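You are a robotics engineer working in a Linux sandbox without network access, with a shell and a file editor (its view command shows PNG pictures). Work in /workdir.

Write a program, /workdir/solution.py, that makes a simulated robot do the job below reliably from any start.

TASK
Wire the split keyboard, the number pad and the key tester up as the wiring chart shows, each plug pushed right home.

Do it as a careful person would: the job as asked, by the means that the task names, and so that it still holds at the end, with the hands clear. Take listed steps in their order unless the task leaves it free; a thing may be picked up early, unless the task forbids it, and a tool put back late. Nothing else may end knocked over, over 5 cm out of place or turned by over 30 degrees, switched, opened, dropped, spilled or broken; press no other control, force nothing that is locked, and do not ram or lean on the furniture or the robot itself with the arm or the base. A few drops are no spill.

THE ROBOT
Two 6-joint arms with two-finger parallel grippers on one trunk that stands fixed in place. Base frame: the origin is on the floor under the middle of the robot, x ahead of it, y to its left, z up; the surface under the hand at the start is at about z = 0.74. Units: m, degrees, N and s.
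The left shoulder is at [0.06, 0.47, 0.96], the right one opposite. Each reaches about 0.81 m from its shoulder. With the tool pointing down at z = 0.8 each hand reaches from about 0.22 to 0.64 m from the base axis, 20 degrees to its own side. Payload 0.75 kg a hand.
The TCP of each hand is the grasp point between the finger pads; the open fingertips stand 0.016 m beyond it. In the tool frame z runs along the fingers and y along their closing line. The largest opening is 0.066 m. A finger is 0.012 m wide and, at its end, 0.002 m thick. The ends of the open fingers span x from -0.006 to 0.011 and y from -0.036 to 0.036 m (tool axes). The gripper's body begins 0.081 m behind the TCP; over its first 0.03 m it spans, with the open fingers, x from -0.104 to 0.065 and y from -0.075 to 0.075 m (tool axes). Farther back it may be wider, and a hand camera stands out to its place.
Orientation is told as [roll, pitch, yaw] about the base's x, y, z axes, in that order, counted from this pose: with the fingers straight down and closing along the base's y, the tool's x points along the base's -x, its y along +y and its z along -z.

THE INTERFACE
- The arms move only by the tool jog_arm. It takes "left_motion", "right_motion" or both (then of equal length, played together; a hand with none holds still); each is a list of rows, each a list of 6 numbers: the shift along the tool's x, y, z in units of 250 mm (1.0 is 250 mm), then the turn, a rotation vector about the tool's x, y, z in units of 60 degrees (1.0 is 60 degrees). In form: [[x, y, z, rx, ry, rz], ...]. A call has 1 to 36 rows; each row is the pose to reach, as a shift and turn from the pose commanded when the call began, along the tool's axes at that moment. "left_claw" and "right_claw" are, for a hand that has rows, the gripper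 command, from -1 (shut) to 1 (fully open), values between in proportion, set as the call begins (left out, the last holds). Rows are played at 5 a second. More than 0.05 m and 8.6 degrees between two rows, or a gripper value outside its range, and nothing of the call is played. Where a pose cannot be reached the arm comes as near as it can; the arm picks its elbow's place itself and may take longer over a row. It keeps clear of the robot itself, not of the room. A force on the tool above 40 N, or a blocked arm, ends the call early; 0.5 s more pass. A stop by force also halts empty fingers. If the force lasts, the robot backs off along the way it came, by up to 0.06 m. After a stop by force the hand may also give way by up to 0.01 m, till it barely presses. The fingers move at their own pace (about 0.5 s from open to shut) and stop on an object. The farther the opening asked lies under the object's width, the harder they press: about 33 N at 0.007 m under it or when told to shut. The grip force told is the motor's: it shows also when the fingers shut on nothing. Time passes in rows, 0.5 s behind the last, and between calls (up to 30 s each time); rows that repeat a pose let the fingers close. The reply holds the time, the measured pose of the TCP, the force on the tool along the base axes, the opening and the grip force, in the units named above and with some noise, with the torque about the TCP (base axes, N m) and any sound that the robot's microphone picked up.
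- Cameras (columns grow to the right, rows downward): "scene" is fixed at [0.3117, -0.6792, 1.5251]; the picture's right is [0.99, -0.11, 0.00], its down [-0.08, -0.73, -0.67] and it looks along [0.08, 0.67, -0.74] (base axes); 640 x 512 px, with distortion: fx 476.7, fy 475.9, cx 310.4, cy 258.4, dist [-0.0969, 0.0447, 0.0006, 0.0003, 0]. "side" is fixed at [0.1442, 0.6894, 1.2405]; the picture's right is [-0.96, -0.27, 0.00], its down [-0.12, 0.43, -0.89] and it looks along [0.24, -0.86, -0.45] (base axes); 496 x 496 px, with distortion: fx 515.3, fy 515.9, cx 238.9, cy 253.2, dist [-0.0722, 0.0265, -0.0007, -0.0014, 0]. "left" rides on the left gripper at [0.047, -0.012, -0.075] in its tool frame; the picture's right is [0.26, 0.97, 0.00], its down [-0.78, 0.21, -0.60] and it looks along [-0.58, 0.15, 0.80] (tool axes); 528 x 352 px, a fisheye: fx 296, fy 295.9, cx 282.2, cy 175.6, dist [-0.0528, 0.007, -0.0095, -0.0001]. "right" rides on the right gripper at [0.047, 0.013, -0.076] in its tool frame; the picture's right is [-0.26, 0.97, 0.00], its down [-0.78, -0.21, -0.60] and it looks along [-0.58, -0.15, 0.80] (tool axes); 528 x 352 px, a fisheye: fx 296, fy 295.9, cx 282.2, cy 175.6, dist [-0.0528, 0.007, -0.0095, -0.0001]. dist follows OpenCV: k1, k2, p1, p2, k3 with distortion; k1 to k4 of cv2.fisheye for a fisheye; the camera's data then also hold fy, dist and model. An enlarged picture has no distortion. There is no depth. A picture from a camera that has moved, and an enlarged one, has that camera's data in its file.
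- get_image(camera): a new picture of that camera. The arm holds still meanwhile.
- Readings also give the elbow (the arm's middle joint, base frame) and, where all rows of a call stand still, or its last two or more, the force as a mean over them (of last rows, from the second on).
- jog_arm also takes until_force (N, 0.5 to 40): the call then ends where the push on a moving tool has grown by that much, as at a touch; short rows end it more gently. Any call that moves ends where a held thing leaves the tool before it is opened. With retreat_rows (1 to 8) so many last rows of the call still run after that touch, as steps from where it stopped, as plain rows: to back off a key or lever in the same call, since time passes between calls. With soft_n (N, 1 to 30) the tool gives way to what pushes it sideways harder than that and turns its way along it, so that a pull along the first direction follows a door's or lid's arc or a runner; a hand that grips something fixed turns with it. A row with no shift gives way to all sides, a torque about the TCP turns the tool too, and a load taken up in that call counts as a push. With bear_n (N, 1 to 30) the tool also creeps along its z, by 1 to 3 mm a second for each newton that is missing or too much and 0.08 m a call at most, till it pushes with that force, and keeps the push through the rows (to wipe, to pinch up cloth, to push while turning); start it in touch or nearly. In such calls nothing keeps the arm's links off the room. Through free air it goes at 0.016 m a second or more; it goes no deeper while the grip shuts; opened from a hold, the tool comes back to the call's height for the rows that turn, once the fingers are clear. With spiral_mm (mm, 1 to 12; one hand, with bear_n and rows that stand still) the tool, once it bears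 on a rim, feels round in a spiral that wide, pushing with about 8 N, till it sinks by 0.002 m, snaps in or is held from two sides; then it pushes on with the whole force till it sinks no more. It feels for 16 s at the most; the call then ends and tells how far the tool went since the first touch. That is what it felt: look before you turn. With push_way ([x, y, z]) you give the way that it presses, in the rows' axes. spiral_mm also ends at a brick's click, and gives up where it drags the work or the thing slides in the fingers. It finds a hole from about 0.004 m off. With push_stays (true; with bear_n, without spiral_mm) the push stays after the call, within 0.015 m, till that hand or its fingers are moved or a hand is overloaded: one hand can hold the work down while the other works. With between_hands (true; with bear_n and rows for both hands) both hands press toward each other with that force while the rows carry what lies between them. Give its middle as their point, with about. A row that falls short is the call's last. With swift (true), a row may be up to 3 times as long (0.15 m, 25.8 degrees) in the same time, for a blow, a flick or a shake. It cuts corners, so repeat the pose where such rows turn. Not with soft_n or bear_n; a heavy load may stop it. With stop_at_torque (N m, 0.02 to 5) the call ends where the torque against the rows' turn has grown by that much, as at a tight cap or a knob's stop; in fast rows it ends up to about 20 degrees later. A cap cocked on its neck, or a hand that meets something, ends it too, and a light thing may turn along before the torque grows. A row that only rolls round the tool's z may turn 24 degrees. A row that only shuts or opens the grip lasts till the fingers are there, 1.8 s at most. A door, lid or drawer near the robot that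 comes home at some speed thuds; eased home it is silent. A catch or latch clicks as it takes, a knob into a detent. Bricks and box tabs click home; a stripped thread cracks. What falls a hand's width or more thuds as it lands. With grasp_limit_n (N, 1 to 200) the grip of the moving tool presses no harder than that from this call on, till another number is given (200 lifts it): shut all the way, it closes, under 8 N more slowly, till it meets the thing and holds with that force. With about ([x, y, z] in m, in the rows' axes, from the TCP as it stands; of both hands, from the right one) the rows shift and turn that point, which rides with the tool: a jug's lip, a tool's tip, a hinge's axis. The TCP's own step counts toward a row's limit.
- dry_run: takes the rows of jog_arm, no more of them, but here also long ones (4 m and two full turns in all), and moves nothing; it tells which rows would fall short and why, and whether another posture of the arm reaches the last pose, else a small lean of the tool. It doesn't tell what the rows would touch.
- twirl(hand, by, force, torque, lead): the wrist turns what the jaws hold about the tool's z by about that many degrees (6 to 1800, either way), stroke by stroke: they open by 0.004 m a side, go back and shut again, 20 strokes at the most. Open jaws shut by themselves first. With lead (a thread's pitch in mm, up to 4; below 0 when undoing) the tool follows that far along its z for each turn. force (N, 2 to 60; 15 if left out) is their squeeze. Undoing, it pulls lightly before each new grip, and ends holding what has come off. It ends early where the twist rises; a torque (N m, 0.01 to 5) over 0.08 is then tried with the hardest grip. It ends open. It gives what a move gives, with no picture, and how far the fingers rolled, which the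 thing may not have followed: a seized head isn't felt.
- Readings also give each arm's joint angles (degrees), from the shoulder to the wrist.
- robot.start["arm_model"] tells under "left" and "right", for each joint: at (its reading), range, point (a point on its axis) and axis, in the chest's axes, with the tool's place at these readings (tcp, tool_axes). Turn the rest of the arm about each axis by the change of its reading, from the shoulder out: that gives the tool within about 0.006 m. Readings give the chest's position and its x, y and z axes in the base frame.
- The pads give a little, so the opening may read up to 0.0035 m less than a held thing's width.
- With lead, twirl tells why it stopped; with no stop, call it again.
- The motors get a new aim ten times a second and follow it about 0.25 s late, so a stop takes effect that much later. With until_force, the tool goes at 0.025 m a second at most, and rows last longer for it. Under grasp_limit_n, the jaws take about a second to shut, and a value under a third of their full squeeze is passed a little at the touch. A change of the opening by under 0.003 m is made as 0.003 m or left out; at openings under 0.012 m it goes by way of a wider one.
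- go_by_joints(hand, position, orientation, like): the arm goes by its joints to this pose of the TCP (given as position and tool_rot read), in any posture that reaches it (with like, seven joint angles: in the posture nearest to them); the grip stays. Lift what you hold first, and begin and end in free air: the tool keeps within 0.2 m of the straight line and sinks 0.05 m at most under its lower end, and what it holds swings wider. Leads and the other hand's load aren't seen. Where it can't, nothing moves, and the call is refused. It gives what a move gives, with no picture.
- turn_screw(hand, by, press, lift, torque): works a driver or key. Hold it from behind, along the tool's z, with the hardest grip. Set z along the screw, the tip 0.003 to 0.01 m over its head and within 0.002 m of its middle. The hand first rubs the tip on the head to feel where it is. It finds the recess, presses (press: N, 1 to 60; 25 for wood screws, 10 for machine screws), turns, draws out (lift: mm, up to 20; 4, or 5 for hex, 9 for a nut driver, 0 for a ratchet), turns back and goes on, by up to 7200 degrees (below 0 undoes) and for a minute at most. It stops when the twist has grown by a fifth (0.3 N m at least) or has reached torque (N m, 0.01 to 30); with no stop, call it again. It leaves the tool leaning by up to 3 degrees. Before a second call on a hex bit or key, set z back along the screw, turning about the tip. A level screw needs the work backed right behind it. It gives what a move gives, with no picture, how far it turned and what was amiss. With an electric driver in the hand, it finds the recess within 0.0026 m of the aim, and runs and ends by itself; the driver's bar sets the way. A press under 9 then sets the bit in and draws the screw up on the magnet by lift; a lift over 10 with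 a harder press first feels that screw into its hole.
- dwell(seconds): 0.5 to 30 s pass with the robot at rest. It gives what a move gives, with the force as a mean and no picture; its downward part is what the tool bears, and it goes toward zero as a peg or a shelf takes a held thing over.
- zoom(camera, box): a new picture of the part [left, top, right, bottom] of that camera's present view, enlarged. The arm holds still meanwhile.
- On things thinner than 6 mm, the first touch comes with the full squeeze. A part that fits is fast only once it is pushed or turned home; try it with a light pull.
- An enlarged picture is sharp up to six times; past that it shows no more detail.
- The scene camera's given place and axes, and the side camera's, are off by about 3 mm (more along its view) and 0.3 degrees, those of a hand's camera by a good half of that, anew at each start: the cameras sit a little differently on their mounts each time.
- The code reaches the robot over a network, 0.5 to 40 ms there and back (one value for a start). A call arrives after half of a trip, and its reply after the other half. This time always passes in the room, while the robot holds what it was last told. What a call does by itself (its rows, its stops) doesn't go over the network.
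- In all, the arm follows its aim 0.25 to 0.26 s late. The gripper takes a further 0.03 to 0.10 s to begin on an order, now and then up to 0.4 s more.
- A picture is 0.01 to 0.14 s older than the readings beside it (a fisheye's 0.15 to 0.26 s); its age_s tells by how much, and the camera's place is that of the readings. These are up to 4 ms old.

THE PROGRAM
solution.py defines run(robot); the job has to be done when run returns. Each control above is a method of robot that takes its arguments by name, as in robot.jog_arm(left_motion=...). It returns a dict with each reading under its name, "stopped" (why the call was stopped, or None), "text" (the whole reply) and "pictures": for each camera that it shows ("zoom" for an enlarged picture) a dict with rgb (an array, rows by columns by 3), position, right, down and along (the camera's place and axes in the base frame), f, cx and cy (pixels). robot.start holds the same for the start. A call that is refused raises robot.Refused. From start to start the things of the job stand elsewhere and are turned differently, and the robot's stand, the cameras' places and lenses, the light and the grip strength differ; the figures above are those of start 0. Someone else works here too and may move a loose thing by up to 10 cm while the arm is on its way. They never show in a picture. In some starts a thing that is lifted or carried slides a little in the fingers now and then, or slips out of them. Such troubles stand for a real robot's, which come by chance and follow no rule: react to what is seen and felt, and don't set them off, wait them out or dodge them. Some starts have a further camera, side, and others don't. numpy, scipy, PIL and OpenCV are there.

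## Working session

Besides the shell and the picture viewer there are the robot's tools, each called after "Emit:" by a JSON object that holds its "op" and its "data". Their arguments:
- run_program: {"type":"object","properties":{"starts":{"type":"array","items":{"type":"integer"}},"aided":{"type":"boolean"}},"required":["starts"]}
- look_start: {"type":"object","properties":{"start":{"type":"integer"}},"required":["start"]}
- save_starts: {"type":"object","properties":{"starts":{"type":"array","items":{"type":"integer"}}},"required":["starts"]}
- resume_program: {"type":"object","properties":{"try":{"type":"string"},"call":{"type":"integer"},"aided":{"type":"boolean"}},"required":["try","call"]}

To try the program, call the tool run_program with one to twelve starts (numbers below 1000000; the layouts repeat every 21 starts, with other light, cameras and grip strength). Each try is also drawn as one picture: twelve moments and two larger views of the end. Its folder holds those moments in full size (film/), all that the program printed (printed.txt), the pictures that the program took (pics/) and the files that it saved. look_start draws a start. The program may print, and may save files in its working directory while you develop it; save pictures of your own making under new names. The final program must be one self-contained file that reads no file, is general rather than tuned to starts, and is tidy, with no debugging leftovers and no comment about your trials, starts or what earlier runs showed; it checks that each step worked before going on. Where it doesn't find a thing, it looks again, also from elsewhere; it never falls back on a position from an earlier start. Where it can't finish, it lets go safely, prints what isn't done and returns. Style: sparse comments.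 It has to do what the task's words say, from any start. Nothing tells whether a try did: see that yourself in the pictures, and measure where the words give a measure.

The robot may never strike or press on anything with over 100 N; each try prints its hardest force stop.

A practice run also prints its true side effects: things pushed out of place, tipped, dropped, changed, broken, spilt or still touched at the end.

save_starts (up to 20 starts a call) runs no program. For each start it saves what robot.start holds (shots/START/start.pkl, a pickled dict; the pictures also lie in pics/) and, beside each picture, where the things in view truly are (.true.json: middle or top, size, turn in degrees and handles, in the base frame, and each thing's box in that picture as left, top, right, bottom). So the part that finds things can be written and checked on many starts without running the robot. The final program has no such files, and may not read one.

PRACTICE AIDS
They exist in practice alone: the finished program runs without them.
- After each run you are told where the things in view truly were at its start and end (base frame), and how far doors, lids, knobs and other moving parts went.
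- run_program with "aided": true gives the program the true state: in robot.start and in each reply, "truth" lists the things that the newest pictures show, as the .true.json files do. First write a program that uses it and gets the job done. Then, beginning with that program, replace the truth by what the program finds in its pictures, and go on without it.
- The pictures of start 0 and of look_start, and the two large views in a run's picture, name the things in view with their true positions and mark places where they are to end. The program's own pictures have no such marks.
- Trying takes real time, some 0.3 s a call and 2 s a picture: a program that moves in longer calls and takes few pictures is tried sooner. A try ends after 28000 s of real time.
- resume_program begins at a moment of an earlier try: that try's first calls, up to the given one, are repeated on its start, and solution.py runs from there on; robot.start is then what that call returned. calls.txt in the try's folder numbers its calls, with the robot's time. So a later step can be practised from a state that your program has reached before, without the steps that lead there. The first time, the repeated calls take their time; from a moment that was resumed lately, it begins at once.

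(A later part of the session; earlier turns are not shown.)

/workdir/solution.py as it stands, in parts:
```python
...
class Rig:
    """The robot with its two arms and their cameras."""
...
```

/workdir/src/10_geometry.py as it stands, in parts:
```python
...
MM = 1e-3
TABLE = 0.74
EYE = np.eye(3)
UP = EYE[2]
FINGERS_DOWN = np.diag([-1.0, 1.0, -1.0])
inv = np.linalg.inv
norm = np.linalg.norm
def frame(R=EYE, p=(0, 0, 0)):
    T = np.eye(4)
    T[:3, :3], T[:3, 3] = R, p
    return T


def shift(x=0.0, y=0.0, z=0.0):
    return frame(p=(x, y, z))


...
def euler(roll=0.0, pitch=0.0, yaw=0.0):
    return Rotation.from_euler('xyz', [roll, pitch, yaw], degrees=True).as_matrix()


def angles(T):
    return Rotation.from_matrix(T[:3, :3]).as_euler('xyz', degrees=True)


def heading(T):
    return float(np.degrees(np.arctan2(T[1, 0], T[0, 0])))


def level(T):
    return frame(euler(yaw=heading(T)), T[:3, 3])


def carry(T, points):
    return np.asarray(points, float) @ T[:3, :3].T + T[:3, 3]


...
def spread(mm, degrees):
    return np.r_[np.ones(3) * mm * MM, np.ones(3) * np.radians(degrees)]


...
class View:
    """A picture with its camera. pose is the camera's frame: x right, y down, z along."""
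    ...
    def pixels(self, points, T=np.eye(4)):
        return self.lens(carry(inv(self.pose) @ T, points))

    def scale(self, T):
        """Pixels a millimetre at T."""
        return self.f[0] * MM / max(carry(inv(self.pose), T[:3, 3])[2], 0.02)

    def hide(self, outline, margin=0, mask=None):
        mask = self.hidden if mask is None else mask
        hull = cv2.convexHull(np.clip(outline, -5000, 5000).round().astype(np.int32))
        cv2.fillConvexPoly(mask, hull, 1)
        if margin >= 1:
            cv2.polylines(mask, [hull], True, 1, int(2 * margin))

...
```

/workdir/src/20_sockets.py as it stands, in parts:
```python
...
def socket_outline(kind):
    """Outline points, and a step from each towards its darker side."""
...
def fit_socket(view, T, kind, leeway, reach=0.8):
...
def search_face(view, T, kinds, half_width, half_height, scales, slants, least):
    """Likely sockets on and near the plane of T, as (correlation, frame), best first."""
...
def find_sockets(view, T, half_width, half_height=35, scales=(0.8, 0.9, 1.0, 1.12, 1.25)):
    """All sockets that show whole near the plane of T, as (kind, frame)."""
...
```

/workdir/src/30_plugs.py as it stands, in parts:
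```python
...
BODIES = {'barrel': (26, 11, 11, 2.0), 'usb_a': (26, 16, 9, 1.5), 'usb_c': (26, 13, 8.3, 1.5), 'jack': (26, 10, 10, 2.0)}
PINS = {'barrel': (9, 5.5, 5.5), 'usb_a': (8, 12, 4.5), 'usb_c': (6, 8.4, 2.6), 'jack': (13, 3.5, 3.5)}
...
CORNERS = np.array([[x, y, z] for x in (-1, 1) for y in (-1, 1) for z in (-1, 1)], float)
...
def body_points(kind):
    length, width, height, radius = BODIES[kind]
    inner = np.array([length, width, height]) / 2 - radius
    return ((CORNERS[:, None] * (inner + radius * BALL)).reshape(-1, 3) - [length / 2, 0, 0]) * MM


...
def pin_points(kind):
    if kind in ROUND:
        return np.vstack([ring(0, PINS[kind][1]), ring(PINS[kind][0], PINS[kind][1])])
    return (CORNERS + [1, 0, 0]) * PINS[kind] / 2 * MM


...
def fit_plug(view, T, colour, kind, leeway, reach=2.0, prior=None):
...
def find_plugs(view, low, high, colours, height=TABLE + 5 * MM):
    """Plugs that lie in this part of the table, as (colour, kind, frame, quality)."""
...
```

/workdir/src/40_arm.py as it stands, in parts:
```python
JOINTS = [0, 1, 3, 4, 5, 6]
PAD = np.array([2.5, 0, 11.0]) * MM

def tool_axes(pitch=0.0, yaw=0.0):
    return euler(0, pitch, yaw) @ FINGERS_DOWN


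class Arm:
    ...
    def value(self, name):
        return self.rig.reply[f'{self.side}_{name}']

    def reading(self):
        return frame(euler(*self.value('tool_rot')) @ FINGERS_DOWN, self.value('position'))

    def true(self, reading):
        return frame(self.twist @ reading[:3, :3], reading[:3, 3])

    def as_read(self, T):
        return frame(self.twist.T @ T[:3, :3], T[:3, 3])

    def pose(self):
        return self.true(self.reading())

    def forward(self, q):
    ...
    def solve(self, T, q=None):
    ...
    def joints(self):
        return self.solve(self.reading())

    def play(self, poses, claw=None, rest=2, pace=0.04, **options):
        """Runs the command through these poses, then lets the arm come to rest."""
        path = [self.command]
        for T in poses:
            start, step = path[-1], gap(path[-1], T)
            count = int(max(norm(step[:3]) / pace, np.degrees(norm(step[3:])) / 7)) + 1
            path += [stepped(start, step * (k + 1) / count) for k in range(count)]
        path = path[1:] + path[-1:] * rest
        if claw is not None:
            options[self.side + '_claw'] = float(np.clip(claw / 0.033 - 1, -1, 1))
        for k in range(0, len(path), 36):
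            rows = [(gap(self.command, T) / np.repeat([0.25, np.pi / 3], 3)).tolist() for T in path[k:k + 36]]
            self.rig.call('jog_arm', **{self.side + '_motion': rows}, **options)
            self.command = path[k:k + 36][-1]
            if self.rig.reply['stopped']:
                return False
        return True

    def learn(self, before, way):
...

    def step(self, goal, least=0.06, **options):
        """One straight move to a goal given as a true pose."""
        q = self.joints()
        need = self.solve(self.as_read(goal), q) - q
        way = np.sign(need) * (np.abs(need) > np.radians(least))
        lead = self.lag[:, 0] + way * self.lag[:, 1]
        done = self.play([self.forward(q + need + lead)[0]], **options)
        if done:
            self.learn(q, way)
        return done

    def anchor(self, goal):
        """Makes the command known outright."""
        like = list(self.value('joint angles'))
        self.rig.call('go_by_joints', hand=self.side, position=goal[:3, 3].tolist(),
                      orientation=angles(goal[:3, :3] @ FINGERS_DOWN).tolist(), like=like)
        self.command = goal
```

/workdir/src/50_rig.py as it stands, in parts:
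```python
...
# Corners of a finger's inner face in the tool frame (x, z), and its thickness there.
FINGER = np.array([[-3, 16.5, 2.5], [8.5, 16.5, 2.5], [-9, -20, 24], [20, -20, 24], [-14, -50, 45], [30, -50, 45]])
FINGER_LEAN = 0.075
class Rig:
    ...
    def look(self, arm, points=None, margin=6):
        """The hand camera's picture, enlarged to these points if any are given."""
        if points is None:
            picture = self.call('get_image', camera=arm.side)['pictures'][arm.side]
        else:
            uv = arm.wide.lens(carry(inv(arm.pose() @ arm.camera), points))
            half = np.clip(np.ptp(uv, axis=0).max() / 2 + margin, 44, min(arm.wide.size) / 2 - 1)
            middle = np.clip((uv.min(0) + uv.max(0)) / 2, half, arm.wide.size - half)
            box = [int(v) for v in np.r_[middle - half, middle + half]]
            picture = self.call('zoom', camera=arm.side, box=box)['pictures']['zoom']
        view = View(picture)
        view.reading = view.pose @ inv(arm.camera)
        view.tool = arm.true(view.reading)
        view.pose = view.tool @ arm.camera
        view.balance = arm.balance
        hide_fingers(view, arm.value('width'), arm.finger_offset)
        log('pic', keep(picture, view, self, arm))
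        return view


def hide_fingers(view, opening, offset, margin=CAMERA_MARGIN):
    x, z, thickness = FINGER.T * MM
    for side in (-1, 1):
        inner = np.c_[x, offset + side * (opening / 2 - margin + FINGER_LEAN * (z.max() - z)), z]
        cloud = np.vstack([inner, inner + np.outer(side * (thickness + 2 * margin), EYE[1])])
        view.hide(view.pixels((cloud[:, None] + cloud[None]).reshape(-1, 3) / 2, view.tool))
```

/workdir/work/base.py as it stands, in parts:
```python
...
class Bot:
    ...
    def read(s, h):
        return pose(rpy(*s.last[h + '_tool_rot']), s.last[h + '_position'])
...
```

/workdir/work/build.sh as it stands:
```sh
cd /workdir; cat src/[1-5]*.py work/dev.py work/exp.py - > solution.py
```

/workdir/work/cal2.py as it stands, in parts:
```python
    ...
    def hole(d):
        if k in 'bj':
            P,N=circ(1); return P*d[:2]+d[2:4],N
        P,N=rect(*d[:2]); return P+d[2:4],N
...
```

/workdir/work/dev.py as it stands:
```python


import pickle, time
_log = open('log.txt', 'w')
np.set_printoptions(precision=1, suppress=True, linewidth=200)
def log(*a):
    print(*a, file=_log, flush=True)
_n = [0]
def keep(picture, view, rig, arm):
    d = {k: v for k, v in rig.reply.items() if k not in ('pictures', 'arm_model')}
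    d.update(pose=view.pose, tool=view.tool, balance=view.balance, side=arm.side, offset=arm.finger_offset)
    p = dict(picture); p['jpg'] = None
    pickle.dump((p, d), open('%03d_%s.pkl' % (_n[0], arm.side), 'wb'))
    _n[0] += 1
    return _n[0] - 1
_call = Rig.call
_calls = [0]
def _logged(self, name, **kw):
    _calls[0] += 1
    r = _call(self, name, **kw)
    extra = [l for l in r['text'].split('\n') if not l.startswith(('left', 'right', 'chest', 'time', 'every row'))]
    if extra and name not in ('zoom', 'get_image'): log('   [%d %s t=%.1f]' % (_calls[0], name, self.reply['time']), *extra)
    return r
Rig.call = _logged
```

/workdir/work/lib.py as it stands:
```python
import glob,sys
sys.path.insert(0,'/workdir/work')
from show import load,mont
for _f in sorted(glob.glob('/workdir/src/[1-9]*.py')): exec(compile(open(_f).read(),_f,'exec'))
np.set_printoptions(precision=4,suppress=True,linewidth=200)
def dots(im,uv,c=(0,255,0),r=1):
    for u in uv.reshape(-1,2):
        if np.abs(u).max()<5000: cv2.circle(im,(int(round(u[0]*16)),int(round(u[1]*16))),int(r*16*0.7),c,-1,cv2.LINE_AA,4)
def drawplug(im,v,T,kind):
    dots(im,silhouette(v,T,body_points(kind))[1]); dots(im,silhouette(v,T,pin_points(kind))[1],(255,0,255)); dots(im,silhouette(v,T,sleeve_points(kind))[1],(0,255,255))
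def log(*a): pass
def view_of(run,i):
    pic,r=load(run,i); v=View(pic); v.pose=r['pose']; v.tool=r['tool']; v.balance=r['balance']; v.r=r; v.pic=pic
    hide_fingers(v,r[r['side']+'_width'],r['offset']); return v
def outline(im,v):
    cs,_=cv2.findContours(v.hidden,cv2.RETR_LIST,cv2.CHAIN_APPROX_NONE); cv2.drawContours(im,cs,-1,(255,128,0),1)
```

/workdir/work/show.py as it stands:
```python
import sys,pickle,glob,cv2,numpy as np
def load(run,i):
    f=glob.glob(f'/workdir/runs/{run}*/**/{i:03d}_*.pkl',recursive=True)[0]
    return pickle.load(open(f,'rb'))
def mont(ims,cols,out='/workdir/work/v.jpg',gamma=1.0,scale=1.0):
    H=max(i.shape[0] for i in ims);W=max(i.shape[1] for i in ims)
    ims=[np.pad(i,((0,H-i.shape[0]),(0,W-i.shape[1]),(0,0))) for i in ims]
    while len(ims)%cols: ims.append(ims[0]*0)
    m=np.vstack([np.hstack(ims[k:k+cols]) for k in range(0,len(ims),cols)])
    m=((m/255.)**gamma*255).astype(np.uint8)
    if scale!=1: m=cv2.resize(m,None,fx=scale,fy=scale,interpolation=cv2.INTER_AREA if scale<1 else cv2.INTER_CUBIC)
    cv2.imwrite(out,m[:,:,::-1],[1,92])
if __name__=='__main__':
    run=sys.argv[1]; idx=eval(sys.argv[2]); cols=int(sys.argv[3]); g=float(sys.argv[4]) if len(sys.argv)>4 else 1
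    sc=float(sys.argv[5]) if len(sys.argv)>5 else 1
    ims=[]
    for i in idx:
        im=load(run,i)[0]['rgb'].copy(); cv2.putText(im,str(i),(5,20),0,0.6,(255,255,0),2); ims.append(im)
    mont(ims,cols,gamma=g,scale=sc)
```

View /workdir/work/v.jpg

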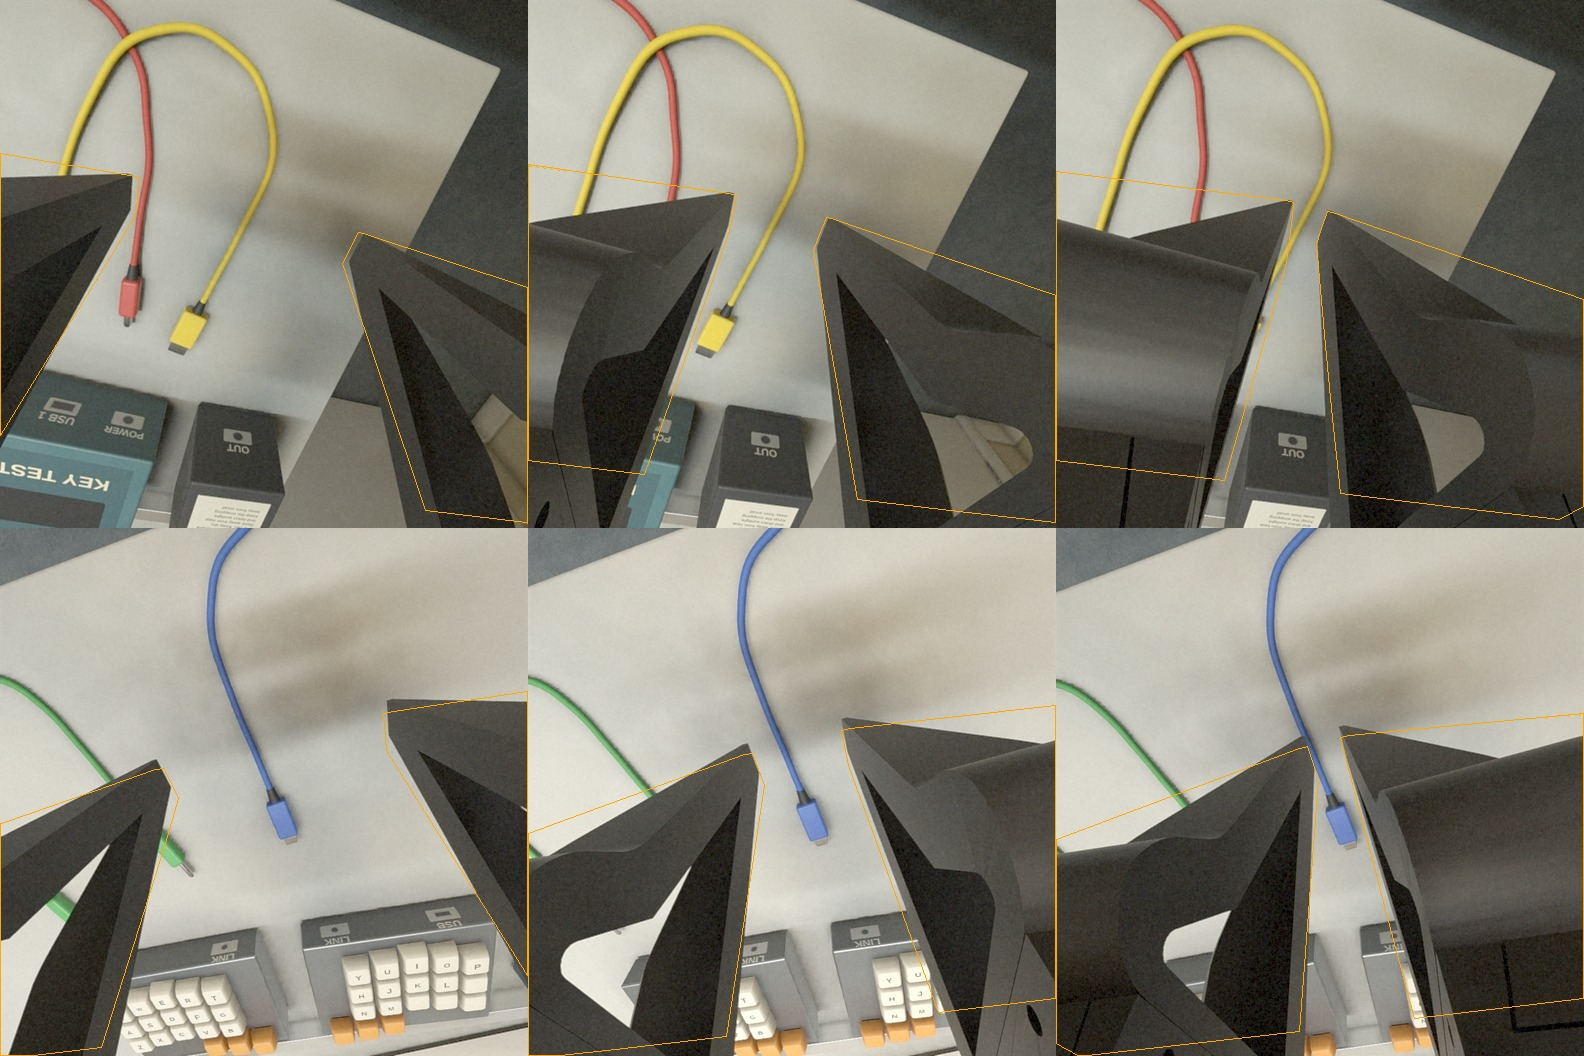

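```bash
cd /workdir && sed -i 's/\[-14, -50, 45\], \[30, -50, 45\]\])/[-16, -62, 45], [30, -62, 45]])/' src/50_rig.py && cd work; cat > d2.py <<'E'
from lib import *
import pickle
for run,idx in (('010',range(12)),('009',range(0,12,2))):
  for i in idx:
    pic,r=load(run,i); s=r['side']
    T=frame(euler(*r[s+'_tool_rot'])@FINGERS_DOWN,r[s+'_position'])
    C=inv(T)@View(pic).pose
    print(run,i,s,C[:3,3]*1e3,angles(C), pic['position'], r[s+'_tool_rot'])
for k in (0,1,2,21):
    st=pickle.load(open(f'../shots/{k}/start.pkl','rb'))
    for s in ('left','right'):
        T=frame(euler(*st[s+'_tool_rot'])@FINGERS_DOWN,st[s+'_position'])
        C=inv(T)@View(st['pictures'][s]).pose
        print(k,s,C[:3,3]*1e3,angles(C))
E
python3 d2.py
```

```text
010 0 left [ 46.2302 -12.896  -75.6669] [-36.6648   0.044   75.1839] [0.2966 0.1872 0.9398] [0.5, 10.3, -0.1]
010 1 left [ 46.1968 -12.9278 -75.7064] [-36.651    0.0873  75.1753] [0.2968 0.1872 0.9395] [0.4, 10.2, -0.1]
010 2 left [ 46.2165 -13.0956 -75.6598] [-36.6049   0.03    75.16  ] [0.2962 0.187  0.9388] [0.5, 10.5, -0.1]
010 3 left [ 46.2347 -13.0947 -75.7582] [-36.5829   0.0595  75.1515] [0.2961 0.1871 0.9387] [0.5, 10.5, -0.1]
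010 4 left [ 46.3667 -13.0954 -75.6774] [-36.6624   0.0546  75.1439] [0.2961 0.1872 0.9385] [0.5, 10.6, -0.1]
010 5 left [ 46.3902 -13.0401 -75.6725] [-36.6546   0.0889  75.2319] [0.2961 0.1873 0.9384] [0.5, 10.6, 0.0]
010 6 right [ 48.0985  11.6606 -75.4182] [-36.5908   0.0532 104.8906] [ 0.2948 -0.1879  0.9399] [-0.5, 10.3, 0.2]
010 7 right [ 48.4146  11.5709 -75.3814] [-36.573    0.0618 104.8059] [ 0.2938 -0.1886  0.9387] [-0.6, 10.3, 0.1]
010 8 right [ 48.513   11.5713 -75.3635] [-36.5822   0.0091 104.7926] [ 0.2937 -0.1888  0.9385] [-0.6, 10.3, 0.1]
010 9 right [ 48.2907  11.4497 -75.3077] [-36.5527   0.0609 104.8279] [ 0.2933 -0.189   0.9378] [-0.8, 10.7, 0.0]
010 10 right [ 48.562   11.5299 -75.3159] [-36.5794   0.0584 104.8268] [ 0.2932 -0.1889  0.9377] [-0.6, 10.7, 0.2]
010 11 right [ 48.3677  11.6712 -75.2523] [-36.5509   0.0109 104.8797] [ 0.2933 -0.1888  0.9376] [-0.6, 10.7, 0.1]
009 0 left [ 46.2735 -13.5228 -75.2281] [-36.598    0.0361  75.217 ] [0.3415 0.073  0.8595] [0.3, -24.5, 0.3]
009 2 left [ 45.8839 -12.6176 -75.0225] [-36.5733   0.0217  75.2109] [0.3403 0.1982 0.818 ] [2.1, -24.4, -14.5]
009 4 left [ 45.8151 -12.9905 -74.9611] [-36.5972   0.0331  75.1924] [0.3665 0.0729 0.8229] [1.6, -28.1, -6.0]
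009 6 left [ 46.1178 -13.0719 -75.3241] [-36.6082  -0.0327  75.2308] [0.3778 0.0708 0.8241] [1.2, -28.0, -5.5]
009 8 left [ 45.9736 -13.2214 -75.2744] [-36.6265   0.0674  75.1588] [0.3877 0.0686 0.8279] [0.7, -28.1, -5.2]
009 10 left [ 46.1364 -13.108  -74.9599] [-36.6085   0.0931  75.2245] [0.3893 0.0664 0.8276] [1.3, -27.2, -5.3]
0 left [ 46.1086 -13.0703 -75.6782] [-36.6196   0.0651  75.1655]
0 right [ 48.381   11.6115 -75.584 ] [-36.5861   0.0152 104.8686]
1 left [ 46.4992 -13.1521 -75.4936] [-36.7015  -0.0596  75.0851]
1 right [ 48.1366  12.0016 -75.1561] [-36.6856  -0.0828 104.7754]
2 left [ 45.8403 -13.202  -75.581 ] [-36.6189  -0.1008  75.0719]
2 right [ 48.5792  11.4464 -74.7401] [-36.6045  -0.1369 104.7669]
21 left [ 45.9772 -12.2722 -75.546 ] [-36.7124   0.037   75.2713]
21 right [ 46.7474  11.472  -75.6646] [-36.6775   0.0411 104.8842]
```

```bash
cd /workdir && python3 - <<'E'
s=open('src/50_rig.py').read()
s=s.replace("""        view.reading = view.pose @ inv(arm.camera)
        view.tool = arm.true(view.reading)
""","""        view.reading, view.tool = arm.reading(), arm.pose()
""")
open('src/50_rig.py','w').write(s)
E
cd work; cat > d3.py <<'E'
from lib import *
ims=[]
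kind,colour='usb_a','yellow'
H=frame(FINGERS_DOWN@euler(0,22),np.array([-11.4,0,16.4])*MM)
S=frame(euler(yaw=-5.2),[0.482,0.0794,0.7693])
for i in (3,4,5,6,7,8):
    v=view_of('009',i); w=v.r['left_width']
    v.hidden[:]=0; hide_fingers(v,w,0,1.0*MM)
    P,share=fit_plug(v,v.tool@H,colour,kind,spread(3,[0.7,5,0.7]),2)
    H1=inv(v.tool)@P
    v.hidden[:]=0; hide_fingers(v,w,H1[1,3],0.3*MM)
    for cloud in (body_points(kind), pin_points(kind)): v.hide(v.pixels(cloud, P), 0.5 * v.scale(P))
    c = search_face(v, S, [kind], 6, 6, (1,), (0,), 0.2)
    S2 = c[0][1] if c else S
    S2, sh2 = fit_socket(v, S2, kind, spread(3, [0.4, 0.4, 2]), 1.0)
    D=inv(S2)@P
    print(i,'H',H1[:3,3]*1e3,angles(FINGERS_DOWN@H1[:3,:3]),'%.2f'%share,'S',S2[:3,3]*1e3,'%.2f %.2f'%(c[0][0] if c else 0,sh2),'tip',carry(D,[8e-3,0,0])*1e3,angles(D))
    im=v.rgb.astype(np.uint8).copy(); outline(im,v); drawplug(im,v,P,kind); dots(im,v.pixels(socket_outline(kind)[0],S2),(255,0,0))
    ims.append(im)
mont(ims,3,gamma=0.7)
E
python3 d3.py
```

```text
3 H [-13.266   -0.6836  18.3299] [-0.4657 23.6989 -0.3632] 0.78 S [482.   79.4 769.3] 0.00 0.00 tip [-53.1323  99.4919  10.5292] [-0.8298  2.1838 -9.3676]
4 H [-13.1958  -0.6931  18.2108] [-0.4859 23.8201 -0.4214] 0.73 S [482.6277  79.8065 769.4627] 0.82 0.99 tip [-11.0161  -4.1186  -1.8965] [-0.2349 -1.1816 -0.717 ]
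5 H [-13.1788  -0.6934  18.1347] [-0.608  23.7113 -0.5764] 0.76 S [482.6894  80.334  769.7207] 0.77 0.95 tip [-2.6404 -6.3373 -0.309 ] [-0.4745 -1.7094 -0.8513]
6 H [-13.1609  -0.5959  18.0319] [-0.5171 23.6371 -0.3785] 0.78 S [484.8501  78.5479 769.9365] 0.78 1.00 tip [-2.2055 -3.9314 -1.2658] [-0.6688 -1.3753 -1.4029]
7 H [-12.9454  -0.684   17.795 ] [-0.4891 24.0946 -0.3177] 0.88 S [482.8153  76.165  772.1639] 0.88 0.94 tip [ 2.5882 -1.9005 -0.5806] [-0.6482 -1.0041 -2.2927]
8 H [-13.0908  -0.6479  18.0186] [-0.581  23.9311 -0.3618] 0.89 S [482.   79.4 769.3] 0.00 0.00 tip [10.8319 -5.9498  3.1745] [-0.9967 -1.284  -0.0122]
```

View /workdir/work/v.jpg

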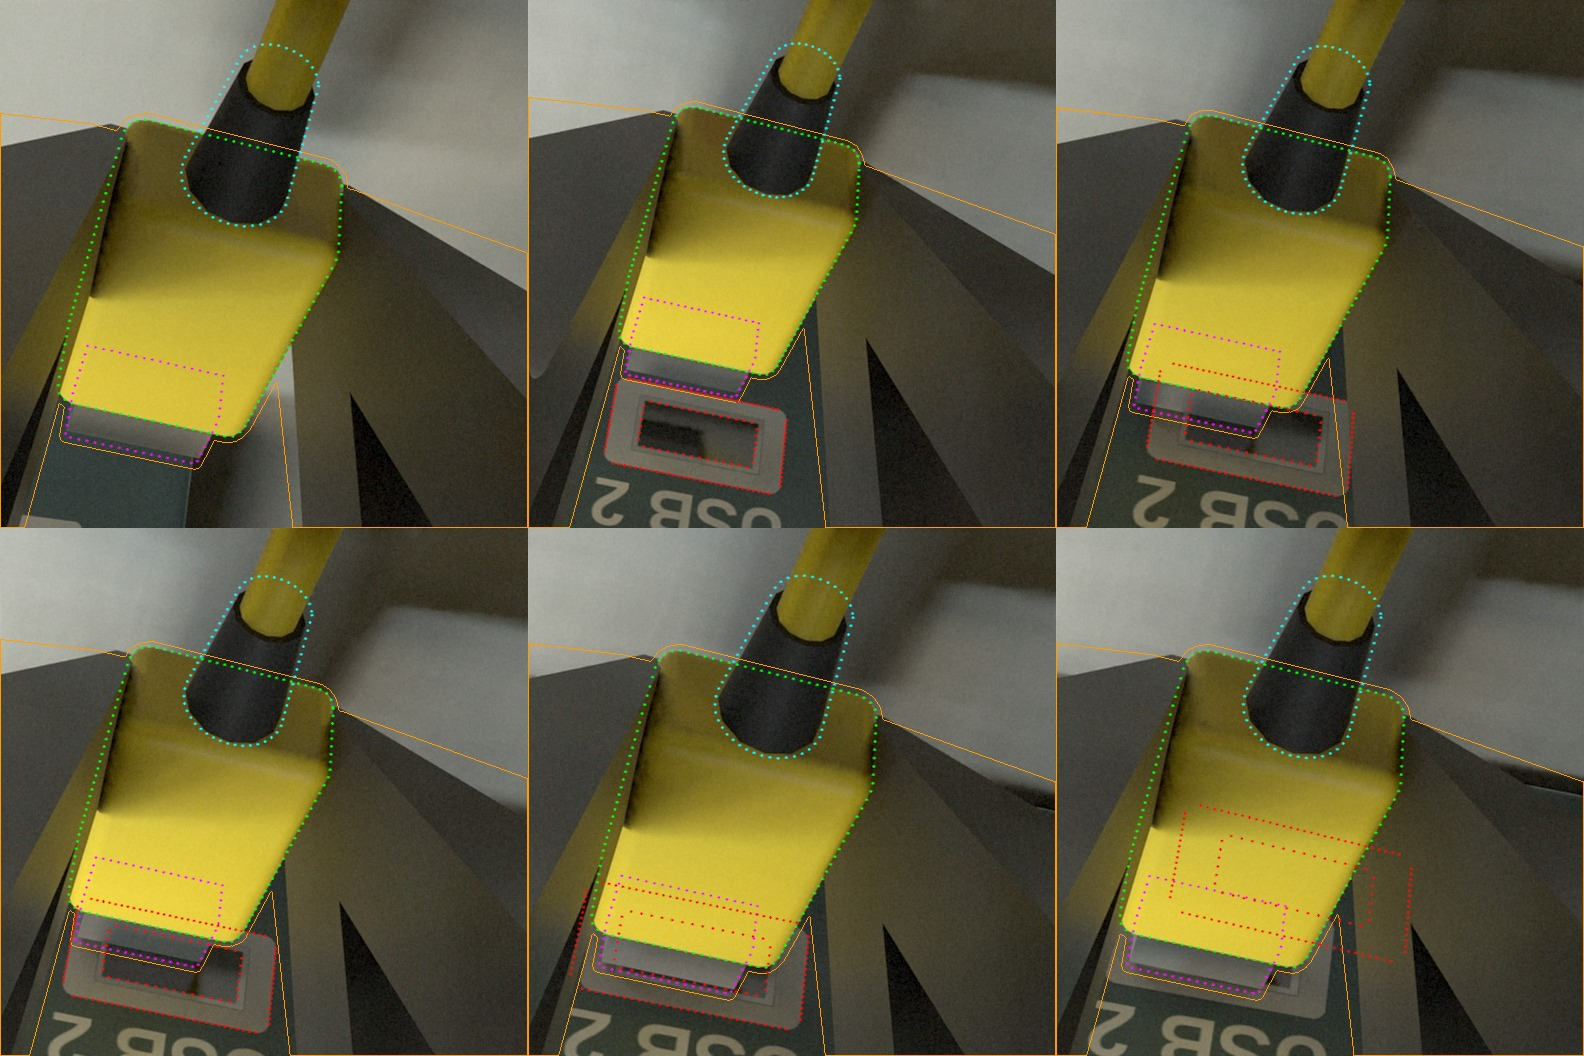

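```bash
cd /workdir
python3 - <<'E'
s=open('src/40_arm.py').read()
s=s.replace("PAD = np.array","STIFFNESS = np.degrees([1.35, 5.0, 4.0, 1.15, 2.35, 1.0])\nPAD = np.array")
s=s.replace("""            if self.rig.reply['stopped']:
                return False
""","""            if self.rig.reply['stopped']:
                self.command = self.reading()
                return False
""")
i=s.index("    def step(self"); j=s.index("    def anchor")
s=s[:i]+'''    def step(self, goal, force=None, **options):
        """One straight move to a goal given as a true pose; force, at the pads, is pressed on top of it."""
        q = self.joints()
        need = self.solve(self.as_read(goal), q) - q
        way = np.sign(need) * (np.abs(need) > np.radians([0.05, 0.05, 0.05, 0.15, 0.15, 0.15]))
        lead = self.lag[:, 0] + way * self.lag[:, 1]
        if force is not None:
            T, J = self.forward(q)
            lead = lead + J.T @ np.r_[force, np.cross(T[:3, :3] @ PAD, force)] / STIFFNESS
        self.aim = q + need + lead
        done = self.play([self.forward(self.aim)[0]], **options)
        if done and force is None:
            self.learn(q, way)
        return done

    def nudge(self, point, goal, learn=True, **options):
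        """Brings a point of the tool to a goal with the three big joints alone; the wrist's command stays."""
        q = self.joints()
        T, J = self.forward(q)
        here = carry(self.pose(), point)
        J = J[:3, :3] + np.cross(J[3:, :3].T, here - T[:3, 3]).T
        need = np.linalg.solve(J, goal - here)
        way = np.r_[np.sign(need) * (np.abs(need) > np.radians(0.025)), 0, 0, 0]
        self.aim[:3] = q[:3] + need + self.lag[:3, 0] + way[:3] * self.lag[:3, 1]
        done = self.play([self.forward(self.aim)[0]], **options)
        if done and learn:
            self.learn(q, way)
        return done

    def ease(self):
        """Sets the command amid the joints' friction, so that they stay as they are."""
        self.aim = self.joints() + self.lag[:, 0]

'''+s[j:]
open('src/40_arm.py','w').write(s)
E
cat > work/exp.py <<'E'


def settle(arm, goal, tip, tol, tries=12):
    for k in range(tries):
        arm.step(goal)
        e = (carry(arm.pose(), tip) - carry(goal, tip)) / MM
        if (np.abs(e) < tol).all(): break
    log('settle', k + 1, e)

def box_points(T, x0, x1, w, h):
    return carry(T, (CORNERS * [(x1 - x0) / 2, w, h] + [(x0 + x1) / 2, 0, 0]) * MM)

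_rows = []
def raw(arm, tag):
    q = arm.joints(); T, J = arm.forward(q)
    F = np.array(arm.value('contact_force'))
    Fm = np.array(arm.rig.reply.get(arm.side + '_mean force', F))
    tau = J.T @ np.r_[Fm, arm.value('wrist_torque')]
    lead = np.degrees(arm.solve(arm.command, q) - q)
    log(tag, 'pos', arm.pose()[:3, 3] * 1e3, angles(arm.pose()[:3, :3] @ FINGERS_DOWN), 'F', Fm, 'lead', lead.round(2).tolist())
    _rows.append((tag, q, lead, tau, Fm, arm.reading(), arm.command))
    pickle.dump(_rows, open('rows.pk', 'wb'))

def locate(rig, arm, kind, S, pitch=-25):
    for k in range(2): arm.step(frame(tool_axes(pitch), [S[0, 3] - 0.05, S[1, 3], 0.79]), rest=3, claw=0.066)
    v = rig.look(arm, box_points(S, 0, 0, 35, 25))
    S = min([s for k, s in find_sockets(v, S, 25, 20) if k == kind], key=lambda s: norm(s[:3, 3] - S[:3, 3]))
    arm.twist = level(S)[:3, :3] @ S[:3, :3].T @ arm.twist
    S = arm.pose() @ inv(v.tool) @ S
    log('socket', S[:3, 3] * 1e3, angles(S), angles(arm.twist))
    return S

def square(rig, arm, S, pitch=-25, opening=0.04):
    R = tool_axes(pitch)
    tip = np.array([-3, 0, 16]) * MM
    at = lambda x: frame(R, np.array([x, S[1, 3], S[2, 3]]) - R @ tip)
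    arm.step(at(S[0, 3] - 0.02), claw=opening); arm.step(at(S[0, 3] - 0.008))
    force, x = 0.0, carry(arm.pose(), tip)[0]
    for k in range(30):
        arm.step(at(x + 0.004), force=EYE[0] * force, rest=3)
        raw(arm, 'square %d' % force)
        before, x = x, carry(arm.pose(), tip)[0]
        if x - before < 0.002:
            if force >= 20: break
            force += 4
    arm.step(at(x), force=EYE[0] * 0)
    arm.step(at(x - 0.02), force=EYE[0] * 0)

def pick(rig, arm, colour, kind, at, pitch):
    width = BODIES[kind][1] * MM
    arm.step(frame(tool_axes(0), [at[0], at[1], 0.82]), rest=3, claw=0.066)
    v = rig.look(arm, box_points(shift(*at, TABLE), -40, 40, 40, 0))
    P = [p for p in find_plugs(v, np.array(at) - 0.06, np.array(at) + 0.06, [colour]) if p[1] == kind][0][2]
    def grasp(P, up):
        R = tool_axes(pitch, heading(P))
        return frame(R, carry(P, [-15 * MM, 0, 0]) - R @ PAD + UP * up)
    arm.step(grasp(P, 0.03)); arm.step(grasp(P, 0.02), rest=3)
    v = rig.look(arm, box_points(P, -38, 12, 10, 5))
    P, share = fit_plug(v, P, colour, kind, spread(4, [3, 3, 5]))
    log('plug', P[:3, 3] * 1e3, angles(P), share)
    arm.step(grasp(P, 0.01), claw=width + 0.011)
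    arm.ease()
    for up in (0.005, 0.001):
        arm.nudge(PAD, carry(grasp(P, up), PAD))
        log('down', (inv(P) @ arm.pose() @ shift(*PAD))[:3, 3] * 1e3)
    arm.play([arm.command], claw=0, rest=3)
    H = inv(arm.pose()) @ P
    H[1, 3] = 0
    log('grip', arm.value('width') * 1e3, arm.value('grip_force'))
    arm.step(shift(z=0.035) @ arm.pose(), rest=3)
    return H

def sight(rig, arm, colour, kind, S, H, socket=True):
    P = arm.pose() @ H
    v = rig.look(arm, np.vstack([box_points(P, -32, PINS[kind][0], 8, 5)] + [box_points(S, 0, 0, 6, 8)] * socket))
    pitch = np.degrees(np.arctan2(-H[2, 0], -H[0, 0]))
    prior = v.tool @ frame(FINGERS_DOWN @ euler(0, -pitch), H[:3, 3])
    P, share = fit_plug(v, prior, colour, kind, spread(3, [0.7, 5, 0.7]), 2)
    H = inv(v.tool) @ P
    arm.finger_offset = H[1, 3]
    v.hidden[:] = 0; hide_fingers(v, arm.value('width'), H[1, 3], 0.3 * MM)
    for cloud in (body_points(kind), pin_points(kind)): v.hide(v.pixels(cloud, P), 0.5 * v.scale(P))
    sh2 = 0
    if socket:
        c = search_face(v, S, [kind], 6, 6, (1,), (0,), 0.2)
        S2 = c[0][1] if c else S
        S2, sh2 = fit_socket(v, S2, kind, spread(3, [0.4, 0.4, 2]), 1.0)
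    D = inv(S2 if socket else S) @ P
    log('sight H', H[:3, 3] * 1e3, angles(FINGERS_DOWN @ H[:3, :3]), '%.2f' % share, 'S', (S2 if socket else S)[:3, 3] * 1e3, angles(S2 if socket else S), '%.2f' % sh2, 'TIP', carry(D, [PINS[kind][0] * MM, 0, 0]) * 1e3, angles(D))
    return (S2 if sh2 > 0.7 else S), H

def tip_of(arm, kind, S, H):
    return carry(inv(S) @ arm.pose() @ H, [PINS[kind][0] * MM, 0, 0]) / MM

def glide(rig, arm, colour, kind, S, H, off, stations):
    tip = carry(H, [PINS[kind][0] * MM, 0, 0])
    for d in stations:
        arm.nudge(tip, carry(S, np.array([d, *off]) * MM), learn=d < -0.5, rest=3)
        log('  glide', d, tip_of(arm, kind, S, H), np.array(arm.rig.reply[arm.side + '_mean force']))

def standoff(rig, arm, colour, kind, S, H):
    pin = PINS[kind][0] * MM
    goal = lambda d, up=0: S @ shift(-pin - d, 0, up) @ inv(H)
    arm.step(goal(0.022, 0.005)); arm.step(goal(0.016)); arm.step(goal(0.012), rest=3)
    S, H = sight(rig, arm, colour, kind, S, H)
    arm.step(goal(0.009))
    arm.ease()
    return S, H

def home(rig, arm, colour, kind, S, H, forces):
    for force in forces:
        d = tip_of(arm, kind, S, H)
        P = arm.pose() @ H
        goal = frame(S[:3, :3], P[:3, 3] + S[:3, 0] * 0.001) @ inv(H)
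        arm.step(goal, force=S[:3, 0] * force, rest=3)
        log('  home', force, tip_of(arm, kind, S, H), angles(inv(S) @ arm.pose() @ H), np.array(arm.rig.reply[arm.side + '_mean force']))
        sight(rig, arm, colour, kind, S, H)
E
sh work/build.sh <<'E'
def run(robot):
    rig = Rig(robot); arm = rig.arms[0]
    arm.anchor(frame(tool_axes(-20), [0.33, arm.sign * 0.25, 0.95]))
    colour, kind = 'yellow', 'usb_a'
    S = locate(rig, arm, kind, shift(0.488, 0.128, 0.768))
    square(rig, arm, S)
    S = locate(rig, arm, kind, shift(0.498, 0.085, 0.768))
    H = pick(rig, arm, colour, kind, (0.424, 0.196), -22)
    _, H = sight(rig, arm, colour, kind, S, H, False)
    for off in ((0, 0), (0, 0), (1.2, 0), (-1.2, 0), (0, 1.2), (0, -1.2), (0, 0)):
        log('TRY', off)
        S, H = standoff(rig, arm, colour, kind, S, H)
        glide(rig, arm, colour, kind, S, H, off, (-7, -5))
        S, H = sight(rig, arm, colour, kind, S, H)
        glide(rig, arm, colour, kind, S, H, off, (-3, -1.2))
        sight(rig, arm, colour, kind, S, H)
        glide(rig, arm, colour, kind, S, H, off, (2.5,))
        sight(rig, arm, colour, kind, S, H)
        if off == (0, 0) and _n[0] > 25: break
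        glide(rig, arm, colour, kind, S, H, off, (-4,))
    home(rig, arm, colour, kind, S, H, (3, 6, 10, 14, 18, 22, 26, 30))
    arm.step(arm.pose(), force=EYE[0] * 0)
    arm.play([arm.command], claw=0.03, rest=3)
    arm.step(shift(z=0.03) @ arm.pose(), claw=0.066, rest=3)
    rig.look(arm, box_points(S, -38, 2, 14, 8))
E
```

```text
(no output)
```

Emit:
{"op": "run_program", "data": {"starts": [0], "aided": true}}

```text
start 0: the program ran to its end; ended at 143 s after 149 calls; force stops 0; side effects: none; picture: runs/011_start0/film.png
truly, at the start (base frame, m): red cable middle [0.319, 0.101, 0.743]; red plug middle [0.41, 0.156, 0.745], turned -87.0 degrees; red plug middle [0.416, 0.056, 0.745], turned -87.0 degrees; yellow cable middle [0.321, 0.167, 0.744]; yellow plug middle [0.424, 0.196, 0.744], turned -102.0 degrees; yellow plug middle [0.402, 0.099, 0.744], turned -102.0 degrees; blue cable middle [0.277, -0.125, 0.742]; blue plug middle [0.374, -0.021, 0.744], turned -85.0 degrees; blue plug middle [0.391, -0.21, 0.744], turned -84.0 degrees; green cable middle [0.319, -0.365, 0.743]; green plug middle [0.396, -0.289, 0.745], turned -73.0 degrees; green plug middle [0.426, -0.384, 0.745], turned -73.0 degrees; key tester middle [0.538, 0.128, 0.767], turned -93.0 degrees; power pack middle [0.538, 0.249, 0.773], turned -89.0 degrees; main keyboard half middle [0.535, -0.157, 0.761], turned -93.0 degrees; number pad middle [0.528, -0.015, 0.761], turned -96.0 degrees
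truly, at the end (base frame, m): red cable middle [0.319, 0.1, 0.743]; red plug middle [0.41, 0.156, 0.745], turned -87.0 degrees; red plug middle [0.416, 0.056, 0.745], turned -86.0 degrees; yellow cable middle [0.368, 0.09, 0.751]; yellow plug middle [0.486, 0.086, 0.769], turned -90.0 degrees; yellow plug middle [0.424, 0.079, 0.744], turned -67.0 degrees; blue cable middle [0.277, -0.125, 0.742]; blue plug middle [0.374, -0.021, 0.744], turned -85.0 degrees; blue plug middle [0.391, -0.21, 0.744], turned -84.0 degrees; green cable middle [0.319, -0.365, 0.743]; green plug middle [0.396, -0.289, 0.745], turned -73.0 degrees; green plug middle [0.426, -0.384, 0.745], turned -73.0 degrees; key tester middle [0.549, 0.128, 0.767], turned -90.0 degrees; number pad middle [0.528, -0.015, 0.761], turned -96.0 degrees; power pack middle [0.538, 0.249, 0.773], turned -89.0 degrees; main keyboard half middle [0.535, -0.157, 0.761], turned -93.0 degrees
```

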